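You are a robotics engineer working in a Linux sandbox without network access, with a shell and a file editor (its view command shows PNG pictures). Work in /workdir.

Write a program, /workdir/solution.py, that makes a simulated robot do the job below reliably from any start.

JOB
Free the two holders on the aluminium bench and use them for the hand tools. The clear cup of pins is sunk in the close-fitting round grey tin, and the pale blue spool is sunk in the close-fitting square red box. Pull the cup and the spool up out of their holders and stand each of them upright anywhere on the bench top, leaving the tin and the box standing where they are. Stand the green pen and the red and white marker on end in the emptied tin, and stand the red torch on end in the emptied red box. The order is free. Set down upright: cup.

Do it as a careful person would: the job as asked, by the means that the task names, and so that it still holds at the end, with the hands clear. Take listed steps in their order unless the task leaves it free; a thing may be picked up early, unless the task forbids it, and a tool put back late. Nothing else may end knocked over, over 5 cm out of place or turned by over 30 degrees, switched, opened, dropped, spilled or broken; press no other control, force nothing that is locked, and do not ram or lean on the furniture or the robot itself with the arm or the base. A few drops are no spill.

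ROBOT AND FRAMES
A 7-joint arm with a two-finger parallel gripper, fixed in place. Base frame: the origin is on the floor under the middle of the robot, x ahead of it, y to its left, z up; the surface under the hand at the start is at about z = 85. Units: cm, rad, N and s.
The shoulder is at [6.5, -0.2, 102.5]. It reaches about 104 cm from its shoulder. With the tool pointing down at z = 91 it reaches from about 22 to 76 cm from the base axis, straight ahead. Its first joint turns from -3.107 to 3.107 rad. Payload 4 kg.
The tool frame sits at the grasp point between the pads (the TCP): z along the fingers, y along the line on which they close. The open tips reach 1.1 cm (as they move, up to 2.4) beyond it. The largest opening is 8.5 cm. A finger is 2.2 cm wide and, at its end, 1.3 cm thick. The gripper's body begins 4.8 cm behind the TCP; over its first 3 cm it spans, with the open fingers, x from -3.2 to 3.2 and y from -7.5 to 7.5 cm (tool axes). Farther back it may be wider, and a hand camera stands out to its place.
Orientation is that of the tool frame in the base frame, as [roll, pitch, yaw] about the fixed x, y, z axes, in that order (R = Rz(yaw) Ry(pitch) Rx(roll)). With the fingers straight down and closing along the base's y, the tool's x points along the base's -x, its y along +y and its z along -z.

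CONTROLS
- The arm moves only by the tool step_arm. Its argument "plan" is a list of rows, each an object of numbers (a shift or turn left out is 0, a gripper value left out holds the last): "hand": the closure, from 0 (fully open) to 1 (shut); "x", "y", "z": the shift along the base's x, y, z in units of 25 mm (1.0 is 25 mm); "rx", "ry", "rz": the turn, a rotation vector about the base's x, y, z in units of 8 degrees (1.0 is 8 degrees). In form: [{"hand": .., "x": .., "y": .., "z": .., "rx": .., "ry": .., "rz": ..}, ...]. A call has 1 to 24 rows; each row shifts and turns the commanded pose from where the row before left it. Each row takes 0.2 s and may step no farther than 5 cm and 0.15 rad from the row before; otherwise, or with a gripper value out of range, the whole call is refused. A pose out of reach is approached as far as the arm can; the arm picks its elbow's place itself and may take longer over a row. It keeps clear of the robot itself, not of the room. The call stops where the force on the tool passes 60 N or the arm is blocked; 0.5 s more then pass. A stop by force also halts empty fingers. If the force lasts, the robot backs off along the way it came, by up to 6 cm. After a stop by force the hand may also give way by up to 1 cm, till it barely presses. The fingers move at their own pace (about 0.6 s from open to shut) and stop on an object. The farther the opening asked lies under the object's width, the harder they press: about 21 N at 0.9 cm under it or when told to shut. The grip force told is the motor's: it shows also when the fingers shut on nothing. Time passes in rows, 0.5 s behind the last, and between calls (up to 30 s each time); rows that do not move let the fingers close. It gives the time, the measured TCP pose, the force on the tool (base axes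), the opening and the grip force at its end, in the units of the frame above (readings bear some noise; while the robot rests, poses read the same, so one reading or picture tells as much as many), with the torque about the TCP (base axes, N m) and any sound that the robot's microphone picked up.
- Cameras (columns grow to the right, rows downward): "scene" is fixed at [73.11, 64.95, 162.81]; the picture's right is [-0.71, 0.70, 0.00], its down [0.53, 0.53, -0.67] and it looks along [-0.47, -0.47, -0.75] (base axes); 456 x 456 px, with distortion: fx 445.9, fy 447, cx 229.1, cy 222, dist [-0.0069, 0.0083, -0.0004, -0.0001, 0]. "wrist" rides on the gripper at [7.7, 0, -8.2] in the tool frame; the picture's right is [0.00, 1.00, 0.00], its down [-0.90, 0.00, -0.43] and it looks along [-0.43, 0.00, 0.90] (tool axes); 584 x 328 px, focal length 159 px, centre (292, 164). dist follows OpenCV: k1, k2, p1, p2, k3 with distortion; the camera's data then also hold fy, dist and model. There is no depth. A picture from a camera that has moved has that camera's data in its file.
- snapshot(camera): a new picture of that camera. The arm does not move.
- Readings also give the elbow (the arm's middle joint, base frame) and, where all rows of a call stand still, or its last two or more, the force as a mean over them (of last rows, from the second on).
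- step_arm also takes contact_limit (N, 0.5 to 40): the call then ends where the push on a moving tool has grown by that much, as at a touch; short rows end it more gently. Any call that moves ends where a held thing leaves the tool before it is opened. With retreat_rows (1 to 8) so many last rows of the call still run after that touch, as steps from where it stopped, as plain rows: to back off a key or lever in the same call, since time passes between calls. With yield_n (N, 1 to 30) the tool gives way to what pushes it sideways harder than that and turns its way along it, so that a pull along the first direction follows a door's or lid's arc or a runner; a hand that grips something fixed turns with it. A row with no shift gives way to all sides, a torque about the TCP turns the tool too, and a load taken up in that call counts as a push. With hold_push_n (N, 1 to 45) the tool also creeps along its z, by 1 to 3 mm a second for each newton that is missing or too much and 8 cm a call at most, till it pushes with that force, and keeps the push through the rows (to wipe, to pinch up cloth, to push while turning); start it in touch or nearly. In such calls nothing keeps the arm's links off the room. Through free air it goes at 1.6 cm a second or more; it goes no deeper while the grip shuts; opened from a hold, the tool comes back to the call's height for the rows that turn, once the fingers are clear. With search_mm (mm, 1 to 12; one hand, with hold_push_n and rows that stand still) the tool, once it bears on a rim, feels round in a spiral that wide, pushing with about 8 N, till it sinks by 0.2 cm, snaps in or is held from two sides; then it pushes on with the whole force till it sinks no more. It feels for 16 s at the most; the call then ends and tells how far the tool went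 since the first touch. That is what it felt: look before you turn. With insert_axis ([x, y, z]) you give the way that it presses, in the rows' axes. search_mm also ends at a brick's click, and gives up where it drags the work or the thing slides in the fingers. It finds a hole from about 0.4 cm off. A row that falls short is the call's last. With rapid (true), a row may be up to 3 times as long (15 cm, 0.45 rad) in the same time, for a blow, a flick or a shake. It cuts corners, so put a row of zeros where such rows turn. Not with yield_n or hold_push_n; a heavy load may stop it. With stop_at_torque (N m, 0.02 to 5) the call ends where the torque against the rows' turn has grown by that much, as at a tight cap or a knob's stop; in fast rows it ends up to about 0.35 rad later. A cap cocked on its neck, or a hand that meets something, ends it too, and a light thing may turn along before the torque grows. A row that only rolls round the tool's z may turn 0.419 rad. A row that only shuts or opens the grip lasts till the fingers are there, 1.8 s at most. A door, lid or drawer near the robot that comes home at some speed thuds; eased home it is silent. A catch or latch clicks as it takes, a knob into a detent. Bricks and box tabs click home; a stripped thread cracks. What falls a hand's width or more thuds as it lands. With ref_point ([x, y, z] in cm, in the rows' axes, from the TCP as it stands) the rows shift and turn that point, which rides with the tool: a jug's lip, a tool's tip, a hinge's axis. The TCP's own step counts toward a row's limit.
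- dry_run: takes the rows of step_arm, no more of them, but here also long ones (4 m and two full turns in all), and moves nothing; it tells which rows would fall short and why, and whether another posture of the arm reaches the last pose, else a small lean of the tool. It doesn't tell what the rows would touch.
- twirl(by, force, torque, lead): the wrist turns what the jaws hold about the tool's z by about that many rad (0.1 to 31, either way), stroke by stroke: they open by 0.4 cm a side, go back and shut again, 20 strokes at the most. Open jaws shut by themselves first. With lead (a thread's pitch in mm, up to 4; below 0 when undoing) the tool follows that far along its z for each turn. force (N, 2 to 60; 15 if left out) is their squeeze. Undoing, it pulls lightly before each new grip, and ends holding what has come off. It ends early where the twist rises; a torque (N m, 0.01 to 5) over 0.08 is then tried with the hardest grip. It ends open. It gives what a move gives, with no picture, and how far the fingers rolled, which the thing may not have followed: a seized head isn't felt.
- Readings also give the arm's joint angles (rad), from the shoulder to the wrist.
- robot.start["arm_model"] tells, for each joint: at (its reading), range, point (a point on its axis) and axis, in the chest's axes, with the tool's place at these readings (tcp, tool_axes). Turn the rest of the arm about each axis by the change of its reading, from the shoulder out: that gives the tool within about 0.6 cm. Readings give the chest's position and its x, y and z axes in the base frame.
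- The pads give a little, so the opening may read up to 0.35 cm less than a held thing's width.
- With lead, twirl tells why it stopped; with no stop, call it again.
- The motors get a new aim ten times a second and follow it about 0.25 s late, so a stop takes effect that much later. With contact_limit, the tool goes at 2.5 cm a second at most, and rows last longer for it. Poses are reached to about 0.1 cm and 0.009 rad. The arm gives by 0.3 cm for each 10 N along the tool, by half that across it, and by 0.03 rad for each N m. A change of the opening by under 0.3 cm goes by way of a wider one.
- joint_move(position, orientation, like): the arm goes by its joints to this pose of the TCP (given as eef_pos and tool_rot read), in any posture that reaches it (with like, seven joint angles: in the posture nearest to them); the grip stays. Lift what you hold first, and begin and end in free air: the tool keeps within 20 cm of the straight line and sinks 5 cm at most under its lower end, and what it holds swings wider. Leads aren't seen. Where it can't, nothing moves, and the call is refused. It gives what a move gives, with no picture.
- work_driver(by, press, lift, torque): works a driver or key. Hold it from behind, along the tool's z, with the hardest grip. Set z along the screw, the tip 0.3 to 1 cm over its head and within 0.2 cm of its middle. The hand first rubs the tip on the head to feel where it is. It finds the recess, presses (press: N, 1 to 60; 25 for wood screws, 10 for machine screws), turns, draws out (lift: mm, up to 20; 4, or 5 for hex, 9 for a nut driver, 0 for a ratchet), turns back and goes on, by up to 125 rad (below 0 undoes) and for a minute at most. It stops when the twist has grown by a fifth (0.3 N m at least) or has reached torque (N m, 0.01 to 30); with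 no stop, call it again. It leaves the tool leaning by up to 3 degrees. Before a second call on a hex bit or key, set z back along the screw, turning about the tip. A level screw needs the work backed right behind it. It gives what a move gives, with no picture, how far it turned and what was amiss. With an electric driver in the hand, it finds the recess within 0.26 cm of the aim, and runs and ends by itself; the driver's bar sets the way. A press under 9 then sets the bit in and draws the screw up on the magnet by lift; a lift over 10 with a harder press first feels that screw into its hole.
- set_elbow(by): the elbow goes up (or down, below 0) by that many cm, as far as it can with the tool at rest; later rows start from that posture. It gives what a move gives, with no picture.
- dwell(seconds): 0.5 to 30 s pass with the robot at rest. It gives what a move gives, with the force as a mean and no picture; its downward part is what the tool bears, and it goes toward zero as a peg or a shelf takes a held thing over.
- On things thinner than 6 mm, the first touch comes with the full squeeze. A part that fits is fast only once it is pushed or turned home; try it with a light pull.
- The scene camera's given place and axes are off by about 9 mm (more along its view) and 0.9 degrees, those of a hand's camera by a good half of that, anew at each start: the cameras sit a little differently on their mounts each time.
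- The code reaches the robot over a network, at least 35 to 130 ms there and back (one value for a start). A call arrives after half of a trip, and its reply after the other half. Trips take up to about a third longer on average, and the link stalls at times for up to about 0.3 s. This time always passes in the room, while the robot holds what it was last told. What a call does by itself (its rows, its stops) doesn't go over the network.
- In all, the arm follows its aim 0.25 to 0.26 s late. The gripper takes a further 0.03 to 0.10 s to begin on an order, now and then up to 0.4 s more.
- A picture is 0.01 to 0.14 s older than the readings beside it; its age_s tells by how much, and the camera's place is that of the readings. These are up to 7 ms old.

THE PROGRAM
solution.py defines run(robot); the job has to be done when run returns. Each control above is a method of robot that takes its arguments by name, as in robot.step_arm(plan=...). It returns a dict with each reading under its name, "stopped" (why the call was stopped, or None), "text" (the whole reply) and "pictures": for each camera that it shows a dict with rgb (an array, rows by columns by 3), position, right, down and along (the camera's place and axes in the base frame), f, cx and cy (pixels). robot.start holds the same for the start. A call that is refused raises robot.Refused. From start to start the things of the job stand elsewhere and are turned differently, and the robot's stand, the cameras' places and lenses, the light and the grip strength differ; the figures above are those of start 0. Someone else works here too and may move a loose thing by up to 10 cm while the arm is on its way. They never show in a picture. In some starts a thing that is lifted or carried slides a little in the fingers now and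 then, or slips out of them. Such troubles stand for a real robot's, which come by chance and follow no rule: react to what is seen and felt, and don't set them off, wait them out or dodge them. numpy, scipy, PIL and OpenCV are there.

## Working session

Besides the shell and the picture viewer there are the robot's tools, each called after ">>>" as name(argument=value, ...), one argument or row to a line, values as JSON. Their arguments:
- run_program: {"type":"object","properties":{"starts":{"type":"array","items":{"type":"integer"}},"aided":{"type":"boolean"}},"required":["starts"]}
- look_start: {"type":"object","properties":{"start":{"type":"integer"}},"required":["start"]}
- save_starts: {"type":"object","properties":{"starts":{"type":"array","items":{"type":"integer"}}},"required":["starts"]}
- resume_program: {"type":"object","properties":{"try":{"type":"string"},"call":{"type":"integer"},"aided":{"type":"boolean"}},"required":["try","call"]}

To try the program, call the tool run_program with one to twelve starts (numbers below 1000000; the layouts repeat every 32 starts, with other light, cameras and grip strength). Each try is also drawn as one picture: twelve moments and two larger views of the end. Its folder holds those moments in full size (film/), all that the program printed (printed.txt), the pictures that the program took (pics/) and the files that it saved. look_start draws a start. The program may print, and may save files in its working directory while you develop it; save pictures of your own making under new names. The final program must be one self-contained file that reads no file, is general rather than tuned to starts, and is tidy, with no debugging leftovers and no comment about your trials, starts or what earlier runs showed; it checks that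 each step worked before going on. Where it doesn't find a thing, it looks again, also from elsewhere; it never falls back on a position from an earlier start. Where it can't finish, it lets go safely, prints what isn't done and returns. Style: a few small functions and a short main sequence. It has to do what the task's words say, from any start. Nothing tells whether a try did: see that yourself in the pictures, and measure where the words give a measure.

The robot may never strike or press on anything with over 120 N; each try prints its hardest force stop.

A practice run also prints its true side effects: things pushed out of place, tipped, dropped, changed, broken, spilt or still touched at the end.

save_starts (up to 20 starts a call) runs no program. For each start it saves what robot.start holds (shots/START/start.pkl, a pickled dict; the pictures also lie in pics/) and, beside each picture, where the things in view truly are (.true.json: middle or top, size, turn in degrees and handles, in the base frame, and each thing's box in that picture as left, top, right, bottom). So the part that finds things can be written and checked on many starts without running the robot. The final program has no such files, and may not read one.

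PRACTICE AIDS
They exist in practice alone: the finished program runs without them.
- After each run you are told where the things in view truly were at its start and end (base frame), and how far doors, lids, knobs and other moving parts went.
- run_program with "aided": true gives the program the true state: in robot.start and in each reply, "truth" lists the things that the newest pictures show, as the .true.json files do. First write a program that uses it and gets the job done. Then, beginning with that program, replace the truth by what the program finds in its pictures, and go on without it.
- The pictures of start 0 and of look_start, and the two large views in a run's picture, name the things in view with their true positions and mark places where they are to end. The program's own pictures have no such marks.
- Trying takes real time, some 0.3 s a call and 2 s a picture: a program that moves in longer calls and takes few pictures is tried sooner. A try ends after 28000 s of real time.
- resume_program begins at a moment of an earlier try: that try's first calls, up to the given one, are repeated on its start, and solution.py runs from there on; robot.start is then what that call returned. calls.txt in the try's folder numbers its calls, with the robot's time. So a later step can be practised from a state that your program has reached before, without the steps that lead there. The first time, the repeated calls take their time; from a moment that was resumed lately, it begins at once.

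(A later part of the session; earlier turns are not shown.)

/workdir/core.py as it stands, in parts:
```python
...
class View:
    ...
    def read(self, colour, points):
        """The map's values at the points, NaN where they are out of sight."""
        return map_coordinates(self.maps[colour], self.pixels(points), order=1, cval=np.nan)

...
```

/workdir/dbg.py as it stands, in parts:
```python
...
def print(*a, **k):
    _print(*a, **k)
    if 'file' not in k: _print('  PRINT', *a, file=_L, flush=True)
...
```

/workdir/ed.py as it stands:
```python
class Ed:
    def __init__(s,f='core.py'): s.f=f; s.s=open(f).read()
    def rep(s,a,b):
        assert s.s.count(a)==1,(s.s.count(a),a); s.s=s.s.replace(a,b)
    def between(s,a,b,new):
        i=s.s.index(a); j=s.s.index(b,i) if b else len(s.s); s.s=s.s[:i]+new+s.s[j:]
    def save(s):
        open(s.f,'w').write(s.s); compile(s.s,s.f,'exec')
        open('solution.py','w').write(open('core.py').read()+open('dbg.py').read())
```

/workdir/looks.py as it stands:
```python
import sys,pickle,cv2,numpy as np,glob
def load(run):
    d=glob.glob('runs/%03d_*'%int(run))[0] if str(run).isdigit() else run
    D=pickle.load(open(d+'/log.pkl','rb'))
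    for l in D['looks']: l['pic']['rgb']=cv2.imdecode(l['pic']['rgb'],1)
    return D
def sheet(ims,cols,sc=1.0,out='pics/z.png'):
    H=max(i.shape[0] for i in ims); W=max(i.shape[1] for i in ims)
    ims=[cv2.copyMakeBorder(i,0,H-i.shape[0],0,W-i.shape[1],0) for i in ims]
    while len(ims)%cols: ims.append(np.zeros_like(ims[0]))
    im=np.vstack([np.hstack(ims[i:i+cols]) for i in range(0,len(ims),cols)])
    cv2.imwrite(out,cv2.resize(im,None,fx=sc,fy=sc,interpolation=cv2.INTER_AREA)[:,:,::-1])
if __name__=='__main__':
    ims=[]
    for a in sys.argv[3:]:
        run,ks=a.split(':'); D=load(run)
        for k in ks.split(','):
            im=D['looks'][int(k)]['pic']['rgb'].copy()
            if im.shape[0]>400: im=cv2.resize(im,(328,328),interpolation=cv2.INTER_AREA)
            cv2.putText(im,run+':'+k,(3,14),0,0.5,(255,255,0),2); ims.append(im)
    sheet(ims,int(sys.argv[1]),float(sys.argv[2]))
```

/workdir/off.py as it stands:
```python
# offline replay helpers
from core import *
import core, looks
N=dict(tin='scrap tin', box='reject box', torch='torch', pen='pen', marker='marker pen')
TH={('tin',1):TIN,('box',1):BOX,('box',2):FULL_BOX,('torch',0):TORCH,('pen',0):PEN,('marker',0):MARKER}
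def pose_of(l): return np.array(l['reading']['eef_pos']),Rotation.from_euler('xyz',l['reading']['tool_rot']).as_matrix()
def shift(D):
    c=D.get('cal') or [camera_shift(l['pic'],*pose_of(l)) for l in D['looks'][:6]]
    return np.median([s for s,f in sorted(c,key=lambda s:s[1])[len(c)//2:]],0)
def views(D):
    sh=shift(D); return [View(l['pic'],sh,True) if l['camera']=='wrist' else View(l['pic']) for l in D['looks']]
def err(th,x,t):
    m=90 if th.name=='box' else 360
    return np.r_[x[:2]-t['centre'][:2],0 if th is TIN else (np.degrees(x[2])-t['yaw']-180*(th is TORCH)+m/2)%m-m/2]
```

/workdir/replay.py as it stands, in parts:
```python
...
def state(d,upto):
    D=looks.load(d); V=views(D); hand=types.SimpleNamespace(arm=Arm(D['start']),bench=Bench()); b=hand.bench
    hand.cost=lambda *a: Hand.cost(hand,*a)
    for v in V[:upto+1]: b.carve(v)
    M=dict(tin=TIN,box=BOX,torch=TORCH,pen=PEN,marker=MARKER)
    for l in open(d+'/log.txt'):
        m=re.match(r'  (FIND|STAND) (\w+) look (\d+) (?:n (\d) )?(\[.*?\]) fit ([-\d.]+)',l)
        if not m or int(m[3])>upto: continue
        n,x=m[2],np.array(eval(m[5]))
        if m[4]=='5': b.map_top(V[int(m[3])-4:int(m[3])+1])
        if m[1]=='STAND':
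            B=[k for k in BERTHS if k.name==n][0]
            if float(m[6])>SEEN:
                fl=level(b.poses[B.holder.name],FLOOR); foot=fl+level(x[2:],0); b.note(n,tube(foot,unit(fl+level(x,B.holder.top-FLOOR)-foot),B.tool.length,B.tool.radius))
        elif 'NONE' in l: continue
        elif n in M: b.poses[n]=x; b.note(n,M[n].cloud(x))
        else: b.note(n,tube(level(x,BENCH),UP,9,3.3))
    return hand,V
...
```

```bash
cd /workdir && python summ.py 26 | cut -c1-260 | grep "^87\|^88\|^91\|^82"; grep "FIND torch\|PRINT\|HELD" runs/026_start87/log.txt | cut -c1-90; echo; grep -n "fell short" -B7 runs/026_start88/log.txt | cut -c1-150; echo; grep "STAND\|LOWER\|HELD" runs/026_start91/log.txt | tail -9
```

```text
82: weak-torch0.50 cu0- sp10u to30d weak-pen0.52 pe20d ma15u [marker: aux] ma30d [Done.] cpu97 
87: cu10u sp30u to20u [torch: slip] to30u [torch: aux] to0- pe0- ma20u [marker: aux] [torch: the torch was not found] ma10d [marker: slip] ma20d [torch: the torch was not found] [torch: the torch was not found] [Done.] cpu231 
88: cu0- sp0- [spool: the box was not seen in its place] to15d [torch: aux] to20d pe30u ma20d [marker: the arm fell short] ma30d [Done.] cpu145 
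91: cu0- weak-tin0.46 sp10u to30d pe30d ma30d [Done.] cpu67 
  FIND torch look 4 n 5 [56.2, 23.0, 0.1] fit 0.81  
  HELD cup 6.16 tilt 10 cam up
  HELD spool 6.68 tilt 30 cam up
  FIND torch look 11 n 1 [56.3, 23.3, 0.1] fit 0.88  
  FIND torch look 12 n 1 [56.3, 23.2, 0.1] fit 0.96  
  HELD torch 3.01 tilt 20 cam up
  PRINT torch: it slipped out of the fingers
  FIND torch look 18 n 5 [58.0, 24.2, 0.2] fit 0.80  
  FIND torch look 19 n 1 [57.7, 24.7, 0.2] fit 0.93  
  FIND torch look 20 n 1 [57.4, 24.7, 0.2] fit 0.59  
  HELD torch 2.99 tilt 30 cam up
  PRINT torch: its top end is hard to get at, so it is laid down and taken anew
  FIND torch look 26 n 5 [57.6, 24.8, 1.0] fit 0.77  
  FIND torch look 27 n 1 [57.6, 25.2, 0.9] fit 0.98  
  FIND torch look 28 n 1 [57.5, 25.2, 0.9] fit 0.97  
  HELD torch 2.94 tilt 0 cam -
  HELD pen 0.95 tilt 0 cam -
  HELD marker 1.67 tilt 20 cam up
  PRINT marker: its top end is hard to get at, so it is laid down and taken anew
  FIND torch look 44 n 5 [82.6, 40.9, 6.2] fit 0.29  NONE
  PRINT torch: the torch was not found
  FIND torch look 49 n 5 [78.3, 40.1, 3.3] fit 0.27  NONE
  HELD marker 2.02 tilt 10 cam dn
  PRINT marker: it slipped out of the fingers
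  FIND torch look 57 n 5 [85.6, 39.8, 6.1] fit 0.39  NONE
  HELD marker 2.03 tilt 20 cam dn
  FIND torch look 67 n 5 [82.6, 40.9, 6.1] fit 0.29  NONE
  PRINT torch: the torch was not found
  FIND torch look 72 n 5 [78.2, 40.1, 3.3] fit 0.25  NONE
  PRINT torch: the torch was not found
  FIND torch look 77 n 5 [85.7, 39.7, 6.1] fit 0.37  NONE
  PRINT Done.

180-     step 10 t325 [5.6, 37.9, 87.8] w 4.3 F [-0.0, 0.0, 1.0] q [1.5, 0.3, -0.3, 2.3, 0.8, 0.4, 1.7]  
181-     grip 1.00 t328 [5.6, 37.9, 87.8] w 2.02 F [-1.0, 0.0, -1.0] q [1.5, 0.3, -0.3, 2.3, 0.8, 0.4, 1.7]  
182-  HELD marker 2.02 tilt 20 cam dn
183-     step 6 t330 [5.7, 38.0, 92.8] w 2.02 F [0.0, 1.0, 1.0] q [1.4, 0.2, -0.4, 2.2, 0.6, 0.6, 2.0]  
184-  ARCH 0.45 [0.0, 0.1, 0.2, 0.3, 0.3, 0.3, 0.4, 0.4, 0.4, 0.4, 0.3, 0.3, 0.3, 0.3, 0.3, 0.3, 0.5, 0.5, 0.4, 0.4, 0.2, 0.2, 0.2, 0.2, 0.0]
185-  REFUSED joint_move it found no way there; nothing moved [1.4, -0.2, -0.4, 2.2, 0.6, 0.6, 2.0]
186-     step 4 t331 [5.6, 38.3, 98.9] w 2.02 F [-0.0, -0.0, -1.0] q [1.4, 0.0, -0.4, 2.2, 0.5, 0.6, 2.0]  
187:  PRINT marker: the arm fell short

  HELD pen 0.84 tilt 30 cam dn
  LOWER 0.56 True
  STAND pen look 20 [0.4, 0.1, 0.5, 1.6] fit 0.80
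  HELD marker 1.98 tilt 30 cam dn
  LOWER 0.37 True
  STAND marker look 25 [-0.9, 0.1, -0.8, -0.1] fit 0.75
  STAND torch look 30 [-0.2, 0.4, -0.6, 0.6] fit 0.76
  STAND pen look 30 [2.6, 1.9, -0.5, -1.8] fit 0.79
  STAND marker look 30 [-0.4, 0.5, -0.1, 0.4] fit 0.92
```

```bash
cd /workdir && grep "FIND tin\|FIND pen" runs/026_start91/log.txt | cut -c1-80; grep -n "HELD pen" -A20 runs/026_start91/log.txt | grep -v "join 0" | cut -c1-100; grep "STAND torch" runs/026_start87/log.txt; python looks.py 2 1.0 runs/026_start91:19,20 runs/026_start87:42,43
```

```text
  FIND tin look 4 n 5 [49.6, 34.5, -0.1] fit 1.00  
  FIND pen look 4 n 5 [22.8, 26.6, 1.5] fit 0.65  
  FIND tin look 5 n 1 [48.7, 34.4, -0.0] fit 0.98  
  FIND tin look 6 n 1 [48.7, 34.4, -0.1] fit 0.90  
  FIND tin look 7 n 1 [48.6, 34.4, 0.0] fit 0.46  
  FIND pen look 16 n 1 [22.5, 27.3, 1.5] fit 0.57  
  FIND pen look 17 n 1 [22.4, 27.2, 1.5] fit 0.65  
  FIND tin look 30 n 5 [49.3, 35.0, -0.0] fit 0.96  
  FIND pen look 30 n 5 [61.4, 33.1, 0.1] fit 0.50  NONE
102:  HELD pen 0.84 tilt 30 cam dn
103-     step 6 t182 [22.7, 32.3, 92.9] w 0.84 F [0.0, 0.0, 0.0] q [1.2, 0.6, -0.1, 1.5, 0.2, 1.5, 0
108-  CHANGE pen 0
109-     step 1 t192 [48.5, 34.9, 107.6] w 0.84 F [0.0, -0.0, 0.0] q [0.2, 0.7, -0.0, 1.2, -0.8, 1.6
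110-     step 19 t197 [48.4, 34.9, 100.2] w 0.84 F [-0.0, -0.0, -0.0] q [0.2, 0.7, -0.0, 1.3, -0.8, 
111-     step 5 t198 [47.8, 36.1, 100.3] w 0.84 F [1.0, 0.0, -0.0] q [0.3, 0.7, -0.0, 1.3, -0.8, 1.4
112-     step 19 t202 [47.8, 36.1, 98.3] w 0.84 F [0.0, -1.0, 1.0] q [0.2, 0.7, -0.0, 1.3, -0.8, 1.4
113-  LOWER 0.56 True
114-  INSERT pen True 0.6
115-     grip 0.64 t202 [47.8, 36.1, 98.3] w 3.03 F [-0.0, 0.0, 0.0] q [0.2, 0.7, -0.0, 1.3, -0.8, 1
116-     step 5 t204 [50.4, 31.2, 102.7] w 3.03 F [-0.0, 0.0, 0.0] q [0.2, 0.7, -0.0, 1.2, -0.8, 1.6
117-     step 3 t205 [50.5, 31.3, 112.1] w 3.03 F [-0.0, -1.0, 1.0] q [0.2, 0.7, -0.1, 1.0, -0.8, 1.
118-     grip 0.00 t206 [50.5, 31.4, 112.0] w 8.51 F [0.0, -1.0, 0.0] q [0.2, 0.7, -0.1, 1.0, -0.8, 
119-  STAND pen look 20 [0.4, 0.1, 0.5, 1.6] fit 0.80
  STAND torch look 18 [-1.7, 0.3, 0.8, -0.1] fit 0.22
  STAND torch look 26 [-1.5, -0.3, 0.3, 1.1] fit 0.18
  STAND torch look 31 [-0.9, -0.6, -1.2, -0.8] fit 0.84
  STAND torch look 44 [-0.3, -0.3, 1.1, -0.5] fit 0.40
  STAND torch look 49 [-0.6, 0.6, -0.8, 1.0] fit 0.34
  STAND torch look 57 [0.3, 0.2, 0.3, 0.6] fit 0.74
  STAND torch look 67 [-0.3, -0.3, 1.2, -0.5] fit 0.42
  STAND torch look 72 [0.5, -0.3, 0.8, -0.4] fit 0.33
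  STAND torch look 77 [0.2, 0.0, 0.2, 0.4] fit 0.73
```

View /workdir/pics/z.png

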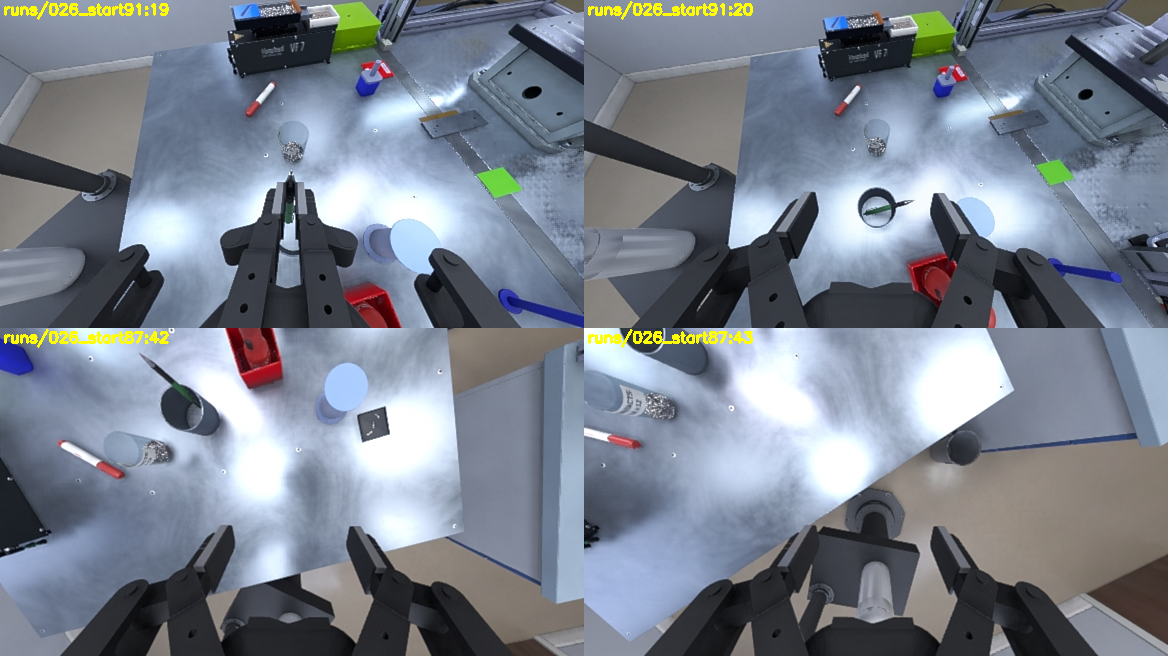

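```bash
cd /workdir && python - <<'E'
import glob,re,numpy as np
rows=[]
for d in sorted(glob.glob('runs/02[13456]_start*')):
    L=open(d+'/log.txt').read().split('\n'); w=t=lo=None
    for i,l in enumerate(L):
        if l.startswith('  HELD pen'): w,t=l.split()[2],l.split()[4]+l.split()[6][0]
        if l.startswith('  INSERT pen'): lo=L[i-1].split()[1]; W,T=w,t
    S=[l for l in L if l.startswith('  STAND pen')]
    if lo is None or not S: continue
    x=np.array(eval(re.search(r'\[.*?\]',S[-1]).group())); tilt=np.degrees(np.arctan(np.hypot(*(x[:2]-x[2:]))/6.6))
    rows.append((lo,W,T,round(tilt),d[6:].replace('_start','.')))
def f(r):
    try: return float(r[0])
    except: return 9
for r in sorted(rows,key=f): print('%s w%s %s >%d%s'%(r[0],r[1],r[2],r[3],'('+r[4]+')' if r[3]>24 else ''),end=' | ')
E
```

```text
-0.38 w0.93 10u >15 | -0.30 w0.91 20u >13 | -0.27 w0.94 20u >13 | -0.24 w0.94 30u >15 | -0.23 w0.89 20u >14 | -0.20 w0.92 30u >9 | -0.20 w0.97 10u >17 | -0.19 w0.99 10u >8 | -0.16 w0.98 10u >17 | -0.10 w0.94 20u >19 | -0.10 w0.93 20u >11 | -0.08 w0.92 20u >13 | -0.06 w0.9 30u >18 | -0.04 w0.93 19u >16 | -0.03 w0.91 20u >10 | -0.01 w0.92 20d >12 | 0.05 w0.91 10u >17 | 0.08 w0.92 20u >10 | 0.09 w0.9 30d >21 | 0.11 w0.93 10d >13 | 0.11 w0.95 1- >14 | 0.12 w0.96 0- >26(25.75) | 0.12 w0.97 0- >11 | 0.15 w0.95 0- >13 | 0.15 w0.86 30d >21 | 0.15 w0.93 20u >18 | 0.17 w0.94 10d >13 | 0.17 w0.95 0- >9 | 0.18 w0.97 10d >28(24.63) | 0.20 w0.96 0- >10 | 0.20 w0.93 30d >16 | 0.23 w0.87 30d >11 | 0.24 w0.92 20d >42(23.52) | 0.26 w0.92 30d >15 | 0.27 w0.87 20d >13 | 0.29 w0.92 10d >9 | 0.30 w0.94 20d >17 | 0.30 w0.97 0- >13 | 0.31 w0.95 0- >15 | 0.31 w0.93 20u >25(25.72) | 0.32 w0.94 0- >13 | 0.32 w0.94 20d >16 | 0.33 w0.87 30d >14 | 0.33 w0.88 20d >20 | 0.34 w0.93 10d >11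 | 0.39 w0.98 10d >29(21.46) | 0.42 w0.88 30d >12 | 0.45 w0.88 30d >29(25.78) | 0.48 w0.88 30d >27(24.69) | 0.49 w0.93 10d >15 | 0.52 w0.87 30d >12 | 0.53 w0.88 20d >41(25.79) | 0.56 w0.89 20d >16 | 0.56 w0.84 30d >36(26.91) | 0.57 w0.92 10d >24 | 0.59 w0.87 30d >14 | 0.60 w0.89 30d >8 | 0.63 w0.88 30d >8 | 0.67 w0.89 30d >32(23.56) | 1.52 w0.88 30d >17 | 
```

```bash
cd /workdir && python - <<'E'
from ed import Ed
e=Ed()
e.rep('''"""Views of the bench from five places above it."""
        stations = [(1.3, 48), (1.0, 31), (0.7, 52), (0.4, 31), (0.1, 48)]''','''"""Views of the bench from six places above it."""
        stations = [(1.3, 48), (1.0, 31), (0.7, 52), (0.5, 60), (0.4, 31), (0.1, 48)]''')
e.save()
E
sed -i "s/if m\[4\]=='5': b.map_top(V\[int(m\[3\])-4:int(m\[3\])+1\])/if m[4] in ('5','6'): b.map_top(V[int(m[3])+1-int(m[4]):int(m[3])+1])/" replay.py
```

```text
(no output)
```

>>> run_program(
  starts=[92,93,94,95,96,97,98,99,100,101,102,119],
)

```text
start 92: the program ran to its end; ended at 572 s after 255 calls; force stops 0; side effects: none; picture: runs/027_start92/film.png
truly, at the start (base frame, cm): pin cup middle [43.4, 41.4, 89.7], turned -45.0 degrees; aluminium bench top top [50.6, 47.5, 85.0], turned -45.0 degrees; sleeving spool middle [59.0, 35.8, 90.1], turned -45.0 degrees; marker pen middle [26.5, 71.9, 85.9], turned -88.0 degrees; scrap tin middle [43.4, 41.4, 88.5], turned -45.0 degrees; pen middle [23.4, 51.8, 85.5], turned 152.0 degrees; torch middle [25.0, 29.7, 87.2], turned 104.0 degrees; reject box middle [59.0, 35.8, 87.9], turned -45.0 degrees
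truly, at the end (base frame, cm): pin cup middle [43.4, 18.2, 89.3], turned -66.0 degrees; aluminium bench top top [50.6, 47.5, 85.0], turned -45.0 degrees; sleeving spool middle [64.3, 16.5, 89.7], turned -66.0 degrees; marker pen middle [41.9, 41.5, 92.1], turned -51.0 degrees; scrap tin middle [44.0, 41.0, 88.5], turned -44.0 degrees; pen middle [46.4, 39.2, 92.5], turned -34.0 degrees; torch middle [58.9, 35.5, 93.6], turned 54.0 degrees; reject box middle [59.0, 35.8, 87.9], turned -45.0 degrees; pressed parts dish middle [76.0, 12.4, 85.4], turned -45.0 degrees
truly, parts that move: hopper lid turns from 0 (shut) to 112 (open) degrees: -0 at the start, -0 to -0 on the way, -0 at the end; backlight button slides from 0 (shut) to 4 (open) mm: -0 at the start, -0 to -0 on the way, -0 at the end; feed button slides from 0 (shut) to 4 (open) mm: -0 at the start, -0 to -0 on the way, -0 at the end
pen: it slipped out of the fingers
marker: it slipped out of the fingers
marker: it seems to have shifted in the fingers, so it is laid down and taken anew
Done.

start 93: the program ran to its end; ended at 525 s after 241 calls; force stops 0; side effects: none; picture: runs/027_start93/film.png
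truly, at the start (base frame, cm): pin cup middle [45.0, 30.9, 89.7], turned -45.0 degrees; aluminium bench top top [50.6, 47.5, 85.0], turned -45.0 degrees; sleeving spool middle [60.6, 25.2, 90.1], turned -45.0 degrees; marker pen middle [55.9, 51.1, 85.9], turned 12.0 degrees; scrap tin middle [45.0, 30.9, 88.5], turned -45.0 degrees; pen middle [25.8, 28.1, 85.5], turned 40.0 degrees; torch middle [53.3, 2.0, 87.2], turned -155.0 degrees; reject box middle [60.6, 25.2, 87.9], turned -45.0 degrees
truly, at the end (base frame, cm): pin cup middle [33.5, 50.8, 89.3], turned -22.0 degrees; aluminium bench top top [50.6, 47.5, 85.0], turned -45.0 degrees; sleeving spool middle [57.0, 39.0, 89.7], turned -31.0 degrees; marker pen middle [45.4, 29.8, 92.1], turned 110.0 degrees; scrap tin middle [44.6, 31.4, 88.5], turned -46.0 degrees; pen middle [43.3, 34.1, 92.4], turned 106.0 degrees; torch middle [60.7, 25.0, 93.6], turned 99.0 degrees; reject box middle [60.6, 25.2, 87.9], turned -45.0 degrees; hopper lid middle [20.4, 78.8, 99.0], turned to -0.0 degrees (shut 0.0, open 112.0)
truly, parts that move: hopper lid turns from 0 (shut) to 112 (open) degrees: -0 at the start, -0 to -0 on the way, -0 at the end; shake button slides from 0 (shut) to 4 (open) mm: -0 at the start, -0 to -0 on the way, -0 at the end
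torch: it seems to have shifted in the fingers, so it is laid down and taken anew
marker: its top end is hard to get at, so it is laid down and taken anew
Done.

start 94: the program ran to its end; ended at 392 s after 178 calls; force stops 0; side effects: none; picture: runs/027_start94/film.png
truly, at the start (base frame, cm): pin cup middle [48.2, 29.6, 89.7], turned -45.0 degrees; aluminium bench top top [47.0, 44.0, 85.0], turned -45.0 degrees; sleeving spool middle [63.8, 23.9, 90.1], turned -45.0 degrees; marker pen middle [19.7, 48.6, 85.9], turned 107.0 degrees; scrap tin middle [48.2, 29.6, 88.5], turned -45.0 degrees; pen middle [38.4, 34.3, 85.5], turned -155.0 degrees; torch middle [38.7, 9.2, 87.2], turned 13.0 degrees; reject box middle [63.8, 23.9, 87.9], turned -45.0 degrees
truly, at the end (base frame, cm): pin cup middle [59.6, 9.8, 89.3], turned -71.0 degrees; aluminium bench top top [47.0, 44.0, 85.0], turned -45.0 degrees; sleeving spool middle [60.5, 36.0, 89.7], turned -34.0 degrees; marker pen middle [48.0, 28.7, 92.1], turned 94.0 degrees; scrap tin middle [47.9, 30.3, 88.5], turned -47.0 degrees; pen middle [47.1, 33.2, 92.4], turned 102.0 degrees; torch middle [63.7, 23.8, 93.6], turned 54.0 degrees; reject box middle [63.8, 24.0, 87.9], turned -45.0 degrees; hopper lid middle [16.8, 75.2, 99.0], turned to -0.0 degrees (shut 0.0, open 112.0); backlight button middle [5.4, 73.8, 88.4], slid to -0.0 (shut 0.0, open 0.4); shake button middle [3.1, 76.1, 88.4], slid to -0.0 (shut 0.0, open 0.4); feed button middle [0.8, 78.4, 88.4], slid to -0.0 (shut 0.0, open 0.4)
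truly, parts that move: hopper lid turns from 0 (shut) to 112 (open) degrees: -0 at the start, -0 to -0 on the way, -0 at the end; backlight button slides from 0 (shut) to 4 (open) mm: -0 at the start, -0 to -0 on the way, -0 at the end; shake button slides from 0 (shut) to 4 (open) mm: -0 at the start, -0 to -0 on the way, -0 at the end; feed button slides from 0 (shut) to 4 (open) mm: -0 at the start, -0 to -0 on the way, -0 at the end
cup: the tin was not seen in its place
Done.

start 95: the program ran to its end; ended at 476 s after 217 calls; force stops 0; side effects: none; picture: runs/027_start95/film.png
truly, at the start (base frame, cm): pin cup middle [38.7, 24.6, 89.7], turned -45.0 degrees; aluminium bench top top [43.5, 40.5, 85.0], turned -45.0 degrees; sleeving spool middle [54.2, 18.9, 90.1], turned -45.0 degrees; marker pen middle [10.2, 36.1, 85.9], turned 58.0 degrees; scrap tin middle [38.7, 24.6, 88.5], turned -45.0 degrees; pen middle [20.6, 20.7, 85.5], turned 33.0 degrees; torch middle [38.2, 11.6, 87.2], turned 34.0 degrees; reject box middle [54.2, 18.9, 87.9], turned -45.0 degrees
truly, at the end (base frame, cm): pin cup middle [61.1, 30.5, 89.3], turned -53.0 degrees; aluminium bench top top [43.5, 40.5, 85.0], turned -45.0 degrees; sleeving spool middle [54.5, -0.9, 89.7], turned -68.0 degrees; marker pen middle [38.9, 23.4, 92.1], turned 109.0 degrees; scrap tin middle [38.3, 25.1, 88.5], turned -46.0 degrees; pen middle [36.9, 27.7, 92.4], turned 121.0 degrees; torch middle [54.3, 19.0, 93.6], turned -50.0 degrees; reject box middle [54.2, 18.9, 87.9], turned -45.0 degrees; hopper lid middle [13.3, 71.7, 99.0], turned to -0.0 degrees (shut 0.0, open 112.0); backlight button middle [1.9, 70.2, 88.4], slid to -0.0 (shut 0.0, open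 0.4); shake button middle [-0.5, 72.5, 88.4], slid to -0.0 (shut 0.0, open 0.4)
truly, parts that move: hopper lid turns from 0 (shut) to 112 (open) degrees: -0 at the start, -0 to -0 on the way, -0 at the end; backlight button slides from 0 (shut) to 4 (open) mm: -0 at the start, -0 to -0 on the way, -0 at the end; shake button slides from 0 (shut) to 4 (open) mm: -0 at the start, -0 to -0 on the way, -0 at the end; feed button slides from 0 (shut) to 4 (open) mm: -0 at the start, -0 to -0 on the way, -0 at the end
cup: the tin was not seen in its place
pen: it seems to have shifted in the fingers, so it is laid down and taken anew
Done.

start 96: the program ran to its end; ended at 292 s after 146 calls; force stops 0; side effects: none; picture: runs/027_start96/film.png
truly, at the start (base frame, cm): pin cup middle [33.6, 37.1, 89.7], turned -45.0 degrees; aluminium bench top top [47.0, 36.9, 85.0], turned -45.0 degrees; sleeving spool middle [49.1, 31.5, 90.1], turned -45.0 degrees; marker pen middle [16.0, 47.5, 85.9], turned 16.0 degrees; scrap tin middle [33.6, 37.1, 88.5], turned -45.0 degrees; pen middle [2.1, 40.2, 85.5], turned 68.0 degrees; torch middle [55.6, 7.6, 87.2], turned -169.0 degrees; reject box middle [49.1, 31.5, 87.9], turned -45.0 degrees
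truly, at the end (base frame, cm): pin cup middle [42.1, 51.8, 89.3], turned -43.0 degrees; aluminium bench top top [47.0, 36.9, 85.0], turned -45.0 degrees; sleeving spool middle [63.3, 31.2, 89.7], turned -52.0 degrees; marker pen middle [34.1, 35.7, 92.1], turned 109.0 degrees; scrap tin middle [33.5, 37.4, 88.5], turned -44.0 degrees; pen middle [32.2, 40.1, 92.4], turned 118.0 degrees; torch middle [49.1, 31.4, 93.6], turned 114.0 degrees; reject box middle [49.0, 31.4, 87.9], turned -45.0 degrees; pressed parts dish middle [72.5, 1.8, 85.4], turned -45.0 degrees
truly, parts that move: hopper lid turns from 0 (shut) to 112 (open) degrees: -0 at the start, -0 to -0 on the way, -0 at the end; shake button slides from 0 (shut) to 4 (open) mm: -0 at the start, -0 to -0 on the way, -0 at the end; feed button slides from 0 (shut) to 4 (open) mm: -0 at the start, -0 to -0 on the way, -0 at the end; backlight button slides from 0 (shut) to 4 (open) mm: -0 at the start, -0 to -0 on the way, -0 at the end
Done.

start 97: the program ran to its end; ended at 297 s after 149 calls; force stops 0; side effects: none; picture: runs/027_start97/film.png
truly, at the start (base frame, cm): pin cup middle [35.2, 21.1, 89.7], turned -45.0 degrees; aluminium bench top top [43.5, 40.5, 85.0], turned -45.0 degrees; sleeving spool middle [50.8, 15.4, 90.1], turned -45.0 degrees; marker pen middle [45.9, 45.5, 85.9], turned -3.0 degrees; scrap tin middle [35.2, 21.1, 88.5], turned -45.0 degrees; pen middle [13.9, 38.7, 85.5], turned -28.0 degrees; torch middle [30.2, 9.7, 87.2], turned -65.0 degrees; reject box middle [50.8, 15.4, 87.9], turned -45.0 degrees; hopper lid middle [13.3, 71.7, 99.0], turned to -0.0 degrees (shut 0.0, open 112.0); backlight button middle [1.9, 70.2, 88.4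], slid to -0.0 (shut 0.0, open 0.4)
truly, at the end (base frame, cm): pin cup middle [38.5, 33.1, 89.3], turned -33.0 degrees; aluminium bench top top [43.5, 40.5, 85.0], turned -45.0 degrees; sleeving spool middle [62.9, 27.3, 89.7], turned -39.0 degrees; marker pen middle [35.6, 20.0, 92.1], turned 110.0 degrees; scrap tin middle [35.0, 21.4, 88.5], turned -47.0 degrees; pen middle [33.4, 24.0, 92.4], turned 107.0 degrees; torch middle [50.8, 15.3, 93.6], turned 99.0 degrees; reject box middle [50.8, 15.4, 87.9], turned -45.0 degrees; hopper lid middle [13.3, 71.7, 99.0], turned to -0.0 degrees (shut 0.0, open 112.0); backlight button middle [1.9, 70.2, 88.4], slid to -0.0 (shut 0.0, open 0.4); shake button middle [-0.5, 72.5, 88.4], slid to -0.0 (shut 0.0, open 0.4); feed button middle [-2.8, 74.9, 88.4], slid to -0.0 (shut 0.0, open 0.4)
truly, parts that move: hopper lid turns from 0 (shut) to 112 (open) degrees: -0 at the start, -0 to -0 on the way, -0 at the end; backlight button slides from 0 (shut) to 4 (open) mm: -0 at the start, -0 to -0 on the way, -0 at the end; shake button slides from 0 (shut) to 4 (open) mm: -0 at the start, -0 to -0 on the way, -0 at the end; feed button slides from 0 (shut) to 4 (open) mm: -0 at the start, -0 to -0 on the way, -0 at the end
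Done.

start 98: the program ran to its end; ended at 420 s after 197 calls; force stops 0; side effects: none; picture: runs/027_start98/film.png
truly, at the start (base frame, cm): pin cup middle [33.6, 37.1, 89.7], turned -45.0 degrees; aluminium bench top top [39.9, 44.0, 85.0], turned -45.0 degrees; sleeving spool middle [49.2, 31.4, 90.1], turned -45.0 degrees; marker pen middle [42.0, 61.0, 85.9], turned 47.0 degrees; scrap tin middle [33.6, 37.1, 88.5], turned -45.0 degrees; pen middle [2.0, 46.3, 85.5], turned 43.0 degrees; torch middle [26.4, 19.4, 87.2], turned 113.0 degrees; reject box middle [49.2, 31.4, 87.9], turned -45.0 degrees; hopper lid middle [9.7, 75.2, 99.0], turned to -0.0 degrees (shut 0.0, open 112.0)
truly, at the end (base frame, cm): pin cup middle [45.7, 48.9, 89.3], turned -47.0 degrees; aluminium bench top top [39.9, 44.0, 85.0], turned -45.0 degrees; sleeving spool middle [61.7, 31.3, 89.7], turned -49.0 degrees; marker pen middle [34.4, 35.9, 92.1], turned 123.0 degrees; scrap tin middle [33.4, 37.4, 88.5], turned -45.0 degrees; pen middle [32.0, 40.0, 92.4], turned 120.0 degrees; torch middle [49.1, 31.5, 93.6], turned 113.0 degrees; reject box middle [49.2, 31.4, 87.9], turned -45.0 degrees; pressed parts dish middle [65.4, 8.9, 85.4], turned -45.0 degrees
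truly, parts that move: hopper lid turns from 0 (shut) to 112 (open) degrees: -0 at the start, -0 to -0 on the way, -0 at the end; feed button slides from 0 (shut) to 4 (open) mm: -0 at the start, -0 to -0 on the way, -0 at the end; backlight button slides from 0 (shut) to 4 (open) mm: -0 at the start, -0 to -0 on the way, -0 at the end; shake button slides from 0 (shut) to 4 (open) mm: -0 at the start, -0 to -0 on the way, -0 at the end
marker: its top end is hard to get at, so it is laid down and taken anew
Done.

start 99: the program ran to its end; ended at 326 s after 157 calls; force stops 0; side effects: none; picture: runs/027_start99/film.png
truly, at the start (base frame, cm): pin cup middle [36.8, 41.0, 89.7], turned -45.0 degrees; aluminium bench top top [47.0, 44.0, 85.0], turned -45.0 degrees; sleeving spool middle [52.3, 35.4, 90.1], turned -45.0 degrees; marker pen middle [21.2, 37.5, 85.9], turned -159.0 degrees; scrap tin middle [36.8, 41.0, 88.5], turned -45.0 degrees; pen middle [3.5, 49.6, 85.5], turned 62.0 degrees; torch middle [36.6, 20.0, 87.2], turned 79.0 degrees; reject box middle [52.3, 35.4, 87.9], turned -45.0 degrees; pressed parts dish middle [72.5, 8.9, 85.4], turned -45.0 degrees
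truly, at the end (base frame, cm): pin cup middle [49.2, 48.2, 89.3], turned -51.0 degrees; aluminium bench top top [47.0, 44.0, 85.0], turned -45.0 degrees; sleeving spool middle [46.4, 13.1, 89.7], turned -65.0 degrees; marker pen middle [35.6, 41.2, 92.1], turned -11.0 degrees; scrap tin middle [37.4, 40.6, 88.5], turned -44.0 degrees; pen middle [39.9, 39.0, 92.4], turned -28.0 degrees; torch middle [52.3, 35.1, 93.6], turned 114.0 degrees; reject box middle [52.3, 35.4, 87.9], turned -45.0 degrees; pressed parts dish middle [72.5, 8.9, 85.4], turned -45.0 degrees
truly, parts that move: hopper lid turns from 0 (shut) to 112 (open) degrees: -0 at the start, -0 to -0 on the way, -0 at the end; backlight button slides from 0 (shut) to 4 (open) mm: -0 at the start, -0 to -0 on the way, -0 at the end; feed button slides from 0 (shut) to 4 (open) mm: -0 at the start, -0 to -0 on the way, -0 at the end; shake button slides from 0 (shut) to 4 (open) mm: -0 at the start, -0 to -0 on the way, -0 at the end
Done.

start 100: the program ran to its end; ended at 300 s after 148 calls; force stops 0; side effects: none; picture: runs/027_start100/film.png
truly, at the start (base frame, cm): pin cup middle [48.5, 27.3, 89.7], turned -45.0 degrees; aluminium bench top top [47.0, 36.9, 85.0], turned -45.0 degrees; sleeving spool middle [64.1, 21.7, 90.1], turned -45.0 degrees; marker pen middle [32.6, 64.9, 85.9], turned -85.0 degrees; scrap tin middle [48.5, 27.3, 88.5], turned -45.0 degrees; pen middle [14.1, 44.7, 85.5], turned -44.0 degrees; torch middle [61.7, 0.7, 87.2], turned -31.0 degrees; reject box middle [64.1, 21.7, 87.9], turned -45.0 degrees; hopper lid middle [16.8, 68.2, 99.0], turned to -0.0 degrees (shut 0.0, open 112.0); backlight button middle [5.4, 66.7, 88.4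], slid to -0.0 (shut 0.0, open 0.4)
truly, at the end (base frame, cm): pin cup middle [32.1, 22.9, 89.3], turned -38.0 degrees; aluminium bench top top [47.0, 36.9, 85.0], turned -45.0 degrees; sleeving spool middle [60.0, 38.3, 89.7], turned -29.0 degrees; marker pen middle [49.1, 26.4, 92.1], turned 112.0 degrees; scrap tin middle [48.4, 28.1, 88.5], turned -46.0 degrees; pen middle [47.3, 26.8, 90.7], turned -144.0 degrees; torch middle [64.0, 21.7, 93.6], turned 39.0 degrees; reject box middle [64.1, 21.7, 87.9], turned -45.0 degrees; hopper lid middle [16.8, 68.2, 99.0], turned to -0.0 degrees (shut 0.0, open 112.0); backlight button middle [5.4, 66.7, 88.4], slid to -0.0 (shut 0.0, open 0.4); shake button middle [3.1, 69.0, 88.4], slid to -0.0 (shut 0.0, open 0.4); feed button middle [0.8, 71.3, 88.4], slid to -0.0 (shut 0.0, open 0.4)
truly, parts that move: hopper lid turns from 0 (shut) to 112 (open) degrees: -0 at the start, -0 to -0 on the way, -0 at the end; backlight button slides from 0 (shut) to 4 (open) mm: -0 at the start, -0 to -0 on the way, -0 at the end; shake button slides from 0 (shut) to 4 (open) mm: -0 at the start, -0 to -0 on the way, -0 at the end; feed button slides from 0 (shut) to 4 (open) mm: -0 at the start, -0 to -0 on the way, -0 at the end; start enable button slides from 0 (shut) to 4 (open) mm: -0 at the start, -0 to -0 on the way, -0 at the end
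Done.

start 101: the program ran to its end; ended at 387 s after 188 calls; force stops 0; side effects: none; picture: runs/027_start101/film.png
truly, at the start (base frame, cm): pin cup middle [50.5, 27.3, 89.7], turned -45.0 degrees; aluminium bench top top [47.0, 44.0, 85.0], turned -45.0 degrees; sleeving spool middle [66.0, 21.7, 90.1], turned -45.0 degrees; marker pen middle [51.1, 48.5, 85.9], turned 57.0 degrees; scrap tin middle [50.5, 27.3, 88.5], turned -45.0 degrees; pen middle [39.2, 35.5, 85.5], turned 157.0 degrees; torch middle [63.9, -13.8, 87.2], turned -156.0 degrees; reject box middle [66.0, 21.7, 87.9], turned -45.0 degrees
truly, at the end (base frame, cm): pin cup middle [56.3, 5.2, 89.3], turned -71.0 degrees; aluminium bench top top [47.0, 44.0, 85.0], turned -45.0 degrees; sleeving spool middle [62.9, 33.7, 89.7], turned -34.0 degrees; marker pen middle [50.6, 26.8, 92.1], turned 108.0 degrees; scrap tin middle [50.2, 28.1, 88.5], turned -48.0 degrees; pen middle [49.6, 31.1, 92.4], turned 104.0 degrees; torch middle [66.0, 22.5, 93.6], turned 107.0 degrees; reject box middle [66.0, 21.7, 87.9], turned -45.0 degrees; hopper lid middle [16.8, 75.2, 99.0], turned to -0.0 degrees (shut 0.0, open 112.0)
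truly, parts that move: hopper lid turns from 0 (shut) to 112 (open) degrees: -0 at the start, -0 to -0 on the way, -0 at the end; backlight button slides from 0 (shut) to 4 (open) mm: -0 at the start, -0 to -0 on the way, -0 at the end; shake button slides from 0 (shut) to 4 (open) mm: -0 at the start, -0 to -0 on the way, -0 at the end; feed button slides from 0 (shut) to 4 (open) mm: -0 at the start, -0 to -0 on the way, -0 at the end
marker: its top end is hard to get at, so it is laid down and taken anew
Done.

start 102: the program ran to its end; ended at 312 s after 156 calls; force stops 0; side effects: none; picture: runs/027_start102/film.png
truly, at the start (base frame, cm): pin cup middle [41.6, 27.4, 89.7], turned -45.0 degrees; aluminium bench top top [47.0, 44.0, 85.0], turned -45.0 degrees; sleeving spool middle [57.1, 21.8, 90.1], turned -45.0 degrees; marker pen middle [35.4, 59.4, 85.9], turned 161.0 degrees; scrap tin middle [41.6, 27.4, 88.5], turned -45.0 degrees; pen middle [17.2, 32.3, 85.5], turned 86.0 degrees; torch middle [46.9, 14.5, 87.2], turned 176.0 degrees; reject box middle [57.1, 21.8, 87.9], turned -45.0 degrees; hopper lid middle [16.8, 75.2, 99.0], turned to -0.0 degrees (shut 0.0, open 112.0); backlight button middle [5.4, 73.8, 88.4], slid to -0.0 (shut 0.0, open 0.4); shake button middle [3.1, 76.1, 88.4], slid to -0.0 (shut 0.0, open 0.4); feed button middle [0.8, 78.4, 88.4], slid to -0.0 (shut 0.0, open 0.4)
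truly, at the end (base frame, cm): pin cup middle [29.4, 30.5, 89.3], turned -30.0 degrees; aluminium bench top top [47.0, 44.0, 85.0], turned -45.0 degrees; sleeving spool middle [56.9, 38.7, 89.7], turned -31.0 degrees; marker pen middle [42.2, 26.7, 92.1], turned 105.0 degrees; scrap tin middle [41.4, 27.8, 88.5], turned -43.0 degrees; pen middle [40.1, 30.5, 92.4], turned 120.0 degrees; torch middle [57.1, 22.0, 93.6], turned 91.0 degrees; reject box middle [57.1, 21.8, 87.9], turned -45.0 degrees; hopper lid middle [16.8, 75.2, 99.0], turned to -0.0 degrees (shut 0.0, open 112.0); backlight button middle [5.4, 73.8, 88.4], slid to -0.0 (shut 0.0, open 0.4); shake button middle [3.1, 76.1, 88.4], slid to -0.0 (shut 0.0, open 0.4); feed button middle [0.8, 78.4, 88.4], slid to -0.0 (shut 0.0, open 0.4)
truly, parts that move: hopper lid turns from 0 (shut) to 112 (open) degrees: -0 at the start, -0 to -0 on the way, -0 at the end; backlight button slides from 0 (shut) to 4 (open) mm: -0 at the start, -0 to -0 on the way, -0 at the end; shake button slides from 0 (shut) to 4 (open) mm: -0 at the start, -0 to -0 on the way, -0 at the end; feed button slides from 0 (shut) to 4 (open) mm: -0 at the start, -0 to -0 on the way, -0 at the end
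Done.

start 119: the program ran to its end; ended at 304 s after 151 calls; force stops 0; side effects: none; picture: runs/027_start119/film.png
truly, at the start (base frame, cm): pin cup middle [55.5, 48.5, 89.7], turned -45.0 degrees; aluminium bench top top [47.0, 51.1, 85.0], turned -45.0 degrees; sleeving spool middle [71.0, 42.8, 90.1], turned -45.0 degrees; marker pen middle [38.2, 62.2, 85.9], turned -92.0 degrees; scrap tin middle [55.5, 48.5, 88.5], turned -45.0 degrees; pen middle [37.0, 37.8, 85.5], turned 66.0 degrees; torch middle [56.1, 23.2, 87.2], turned -172.0 degrees; reject box middle [71.0, 42.8, 87.9], turned -45.0 degrees
truly, at the end (base frame, cm): pin cup middle [43.6, 52.0, 89.3], turned -35.0 degrees; aluminium bench top top [47.0, 51.1, 85.0], turned -45.0 degrees; sleeving spool middle [78.2, 30.4, 89.7], turned -56.0 degrees; marker pen middle [54.8, 47.6, 92.1], turned 63.0 degrees; scrap tin middle [55.7, 49.1, 88.5], turned -45.0 degrees; pen middle [56.4, 52.0, 92.4], turned 82.0 degrees; torch middle [70.8, 42.6, 93.6], turned 39.0 degrees; reject box middle [71.0, 42.8, 87.9], turned -45.0 degrees; pressed parts dish middle [72.5, 15.9, 85.4], turned -45.0 degrees
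truly, parts that move: hopper lid turns from 0 (shut) to 112 (open) degrees: -0 at the start, -0 to -0 on the way, -0 at the end
Done.
```

```bash
cd /workdir && python summ.py 27 | cut -c1-200; grep -n "HELD pen" -A40 runs/027_start100/log.txt | grep -v "join 0" | cut -c1-100 | head -17; grep "STAND\|FIND tin" runs/027_start100/log.txt; k=$(grep -m1 "STAND pen" runs/027_start100/log.txt | awk '{print $4}'); m=$(grep -m1 "STAND marker" runs/027_start100/log.txt | awk '{print $4}'); python - <<E
import looks,cv2
D=looks.load('runs/027_start100')
looks.sheet([cv2.resize(D['looks'][k]['pic']['rgb'][90:300,190:400],None,fx=1.7,fy=1.7) for k in ($k-1,$k,$m-1,$m)],4)
E
```

```text
92: cu0- sp0- to20d pe30u [pen: slip] pe30d ma30d [marker: slip] ma30u c9 [marker: shift] ma10d [Done.] cpu185 
93: cu0- sp0- to20d c13 [torch: shift] to20u pe30d ma15u [marker: aux] ma0- [Done.] cpu160 
94: cu0- [cup: the tin was not seen in its place] sp0- to20d pe20u ma20u [Done.] cpu116 
95: cu0- [cup: the tin was not seen in its place] sp0- to10d pe10d c8 [pen: shift] pe30d weak-marker0.54 ma30d [Done.] cpu143 
96: cu0- sp0- to20d weak-pen0.53 weak-pen0.46 pe20d ma30u [Done.] cpu83 
97: cu0- low0.81 sp0- to10d A0.54 pe30d ma10u [Done.] cpu87 
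98: cu0- sp0- to10d pe30u ma15u [marker: aux] ma0- A0.51 [Done.] cpu119 
99: cu0- sp0- to0- pe20u ma0- [Done.] cpu83 
100: cu0- sp0- to30d pe30u c4 ma30u [Done.] cpu82 
101: cu0- sp0- to10d pe30u c3 ma0- [marker: aux] ma30d [Done.] cpu111 
102: weak-torch0.53 weak-pen0.53 cu0- sp0- to0- weak-pen0.52 weak-pen0.53 weak-pen0.51 pe20d ma30u c6 [Done.] cpu88 
119: cu10u sp30u to10d pe0- A0.51 ma0- [Done.] cpu86 
102:  HELD pen 0.9 tilt 30 cam up
103-     step 6 t195 [17.7, 41.6, 92.8] w 0.9 F [-0.0, 1.0, -0.0] q [0.9, 0.4, -0.1, 2.0, -0.7, 0.8,
110-  CHANGE pen 4
111-     step 1 t211 [48.5, 28.0, 107.6] w 0.9 F [-0.0, 1.0, -0.0] q [0.1, 0.5, -0.0, 1.5, -0.9, 1.4
112-     step 19 t215 [48.5, 28.0, 100.1] w 0.9 F [-0.0, 1.0, 0.0] q [0.1, 0.6, -0.0, 1.6, -0.9, 1.3
113-     step 5 t217 [48.2, 29.4, 100.1] w 0.9 F [0.0, -0.0, 0.0] q [0.1, 0.6, -0.0, 1.6, -0.9, 1.3,
114-     step 19 t221 [48.2, 29.5, 97.6] w 0.9 F [-0.0, -0.0, 2.0] q [0.1, 0.6, -0.0, 1.6, -0.9, 1.2
115-  LOWER -0.10 True
116-  INSERT pen True -0.1
117-     grip 0.64 t222 [48.2, 29.5, 97.6] w 3.09 F [0.0, 0.0, 1.0] q [0.1, 0.6, -0.0, 1.6, -0.9, 1.
118-     step 5 t223 [49.6, 24.2, 101.9] w 3.09 F [0.0, 0.0, -0.0] q [0.0, 0.6, 0.0, 1.5, -0.9, 1.4,
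119-     step 3 t225 [49.5, 24.2, 111.0] w 3.09 F [0.0, -0.0, -0.0] q [0.0, 0.5, 0.0, 1.4, -0.9, 1.6
120-     grip 0.00 t226 [49.6, 24.2, 111.0] w 8.53 F [-0.0, -0.0, -0.0] q [0.0, 0.5, 0.0, 1.4, -0.9,
121-  STAND pen look 21 [-1.1, 2.9, -0.4, 0.4] fit 0.78
126-     grip 0.00 t239 [33.6, 60.3, 99.8] w 8.53 F [0.0, 0.0, -0.0] q [1.0, 0.6, -0.1, 1.3, -0.4, 0
127-  FIND marker look 22 n 1 [32.9, 65.3, 4.8] fit 0.70  
128-     grip 0.50 t241 [33.6, 60.3, 99.8] w 4.33 F [0.0, 0.0, -1.0] q [1.0, 0.6, -0.1, 1.3, -0.4, 0
  FIND tin look 5 n 6 [48.7, 27.1, -0.1] fit 1.00  
  FIND tin look 6 n 1 [48.7, 27.4, -0.0] fit 0.81  
  FIND tin look 7 n 1 [48.7, 27.5, -0.0] fit 0.83  
  FIND tin look 8 n 1 [48.7, 27.5, 0.0] fit 0.92  
  STAND torch look 16 [0.8, 0.1, 1.1, 0.1] fit 0.65
  STAND pen look 21 [-1.1, 2.9, -0.4, 0.4] fit 0.78
  STAND marker look 26 [-1.0, 2.0, -0.1, -2.9] fit 0.75
  FIND tin look 32 n 6 [48.6, 27.9, -0.0] fit 0.97  
  STAND torch look 32 [0.2, 0.2, 0.4, 0.3] fit 0.53
  STAND pen look 32 [-2.5, -1.4, 2.2, 2.0] fit 0.78
  STAND marker look 32 [0.5, -1.0, 0.7, -0.7] fit 0.75
```

View /workdir/pics/z.png

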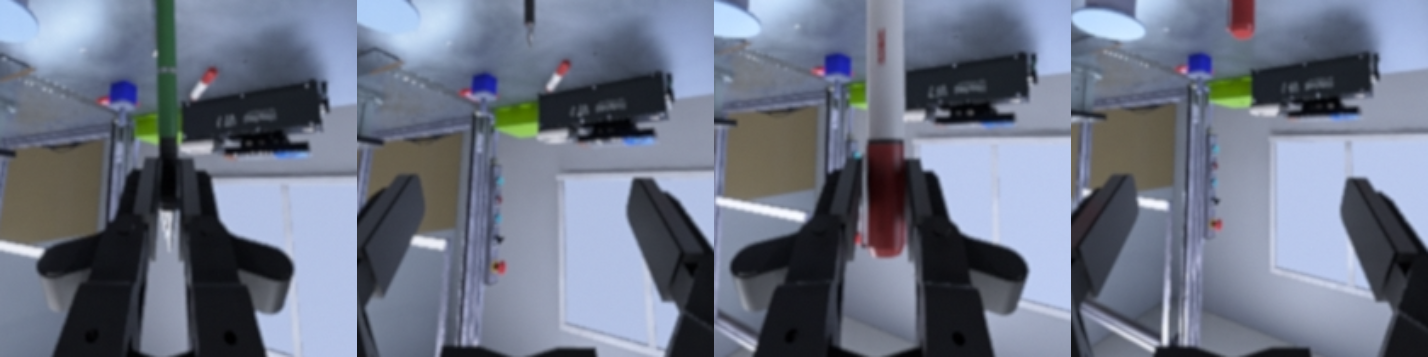

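```bash
cd /workdir && python - <<E
import looks,cv2
D=looks.load('runs/027_start100'); E=looks.load('runs/025_start79')
looks.sheet([cv2.resize(X['looks'][k]['pic']['rgb'][r:r+170,207:377],None,fx=1.5,fy=1.5) for X,k,r in ((D,21,0),(D,25,0),(D,26,0),(E,41,110),(E,45,0),(E,46,0))],6)
E
grep -n "HELD marker" -A16 runs/027_start100/log.txt | cut -c1-110
```

```text
134:  HELD marker 2.06 tilt 30 cam up
135-     step 6 t253 [33.2, 60.3, 92.7] w 2.06 F [1.0, 1.0, -0.0] q [1.0, 0.7, -0.1, 1.4, -0.4, 0.6, 0.9]  
136-     join 0 t254 [33.4, 60.9, 98.6] w 2.06 F [-0.0, 0.0, 0.0] q [1.0, 0.6, -0.1, 1.4, -0.4, 0.6, 0.9]  LIK
137-     join 0 t257 [41.4, 47.3, 113.0] w 2.06 F [0.0, -0.0, -2.0] q [0.6, 0.3, -0.1, 1.5, -0.6, 0.9, 0.3]  L
138-     join 0 t260 [45.1, 35.4, 115.3] w 2.06 F [0.0, -0.0, 0.0] q [0.3, 0.3, 0.0, 1.5, -0.8, 1.2, -0.3]  LI
139-     join 0 t262 [45.7, 24.7, 120.6] w 2.06 F [-0.0, 0.0, 0.0] q [-0.0, 0.2, 0.0, 1.5, -1.0, 1.5, -1.0]  L
140-     join 0 t264 [49.4, 24.6, 107.0] w 2.06 F [-1.0, 0.0, -0.0] q [-0.0, 0.6, 0.0, 1.5, -1.0, 1.5, -1.0]  
141-  CHANGE marker 0
142-     step 1 t265 [49.5, 24.7, 107.0] w 2.06 F [0.0, -1.0, 0.0] q [-0.0, 0.6, 0.0, 1.5, -1.0, 1.5, -1.0]  
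143-     step 19 t270 [49.5, 24.7, 99.5] w 2.06 F [-0.0, 1.0, 0.0] q [-0.0, 0.7, -0.0, 1.6, -1.0, 1.4, -0.8]  
144-     step 1 t270 [49.5, 24.6, 99.6] w 1.98 F [-0.0, 0.0, -0.0] q [-0.0, 0.7, -0.0, 1.6, -1.0, 1.4, -0.8]  
145-     step 19 t274 [49.4, 24.6, 96.8] w 1.98 F [1.0, 0.0, 1.0] q [-0.0, 0.7, -0.0, 1.6, -1.0, 1.4, -0.8] st
146-  LOWER -0.31 True
147-  INSERT marker True -0.3
148-     grip 0.55 t275 [49.4, 24.6, 96.8] w 3.79 F [0.0, -0.0, -0.0] q [-0.0, 0.7, -0.0, 1.6, -1.0, 1.4, -0.8
149-     step 5 t277 [51.0, 18.7, 100.3] w 3.79 F [1.0, -1.0, -0.0] q [-0.1, 0.7, 0.0, 1.5, -0.9, 1.6, -0.8]  
150-     step 3 t278 [51.0, 18.8, 109.3] w 3.79 F [1.0, -0.0, 0.0] q [-0.1, 0.6, 0.0, 1.4, -0.9, 1.7, -1.0]  
```

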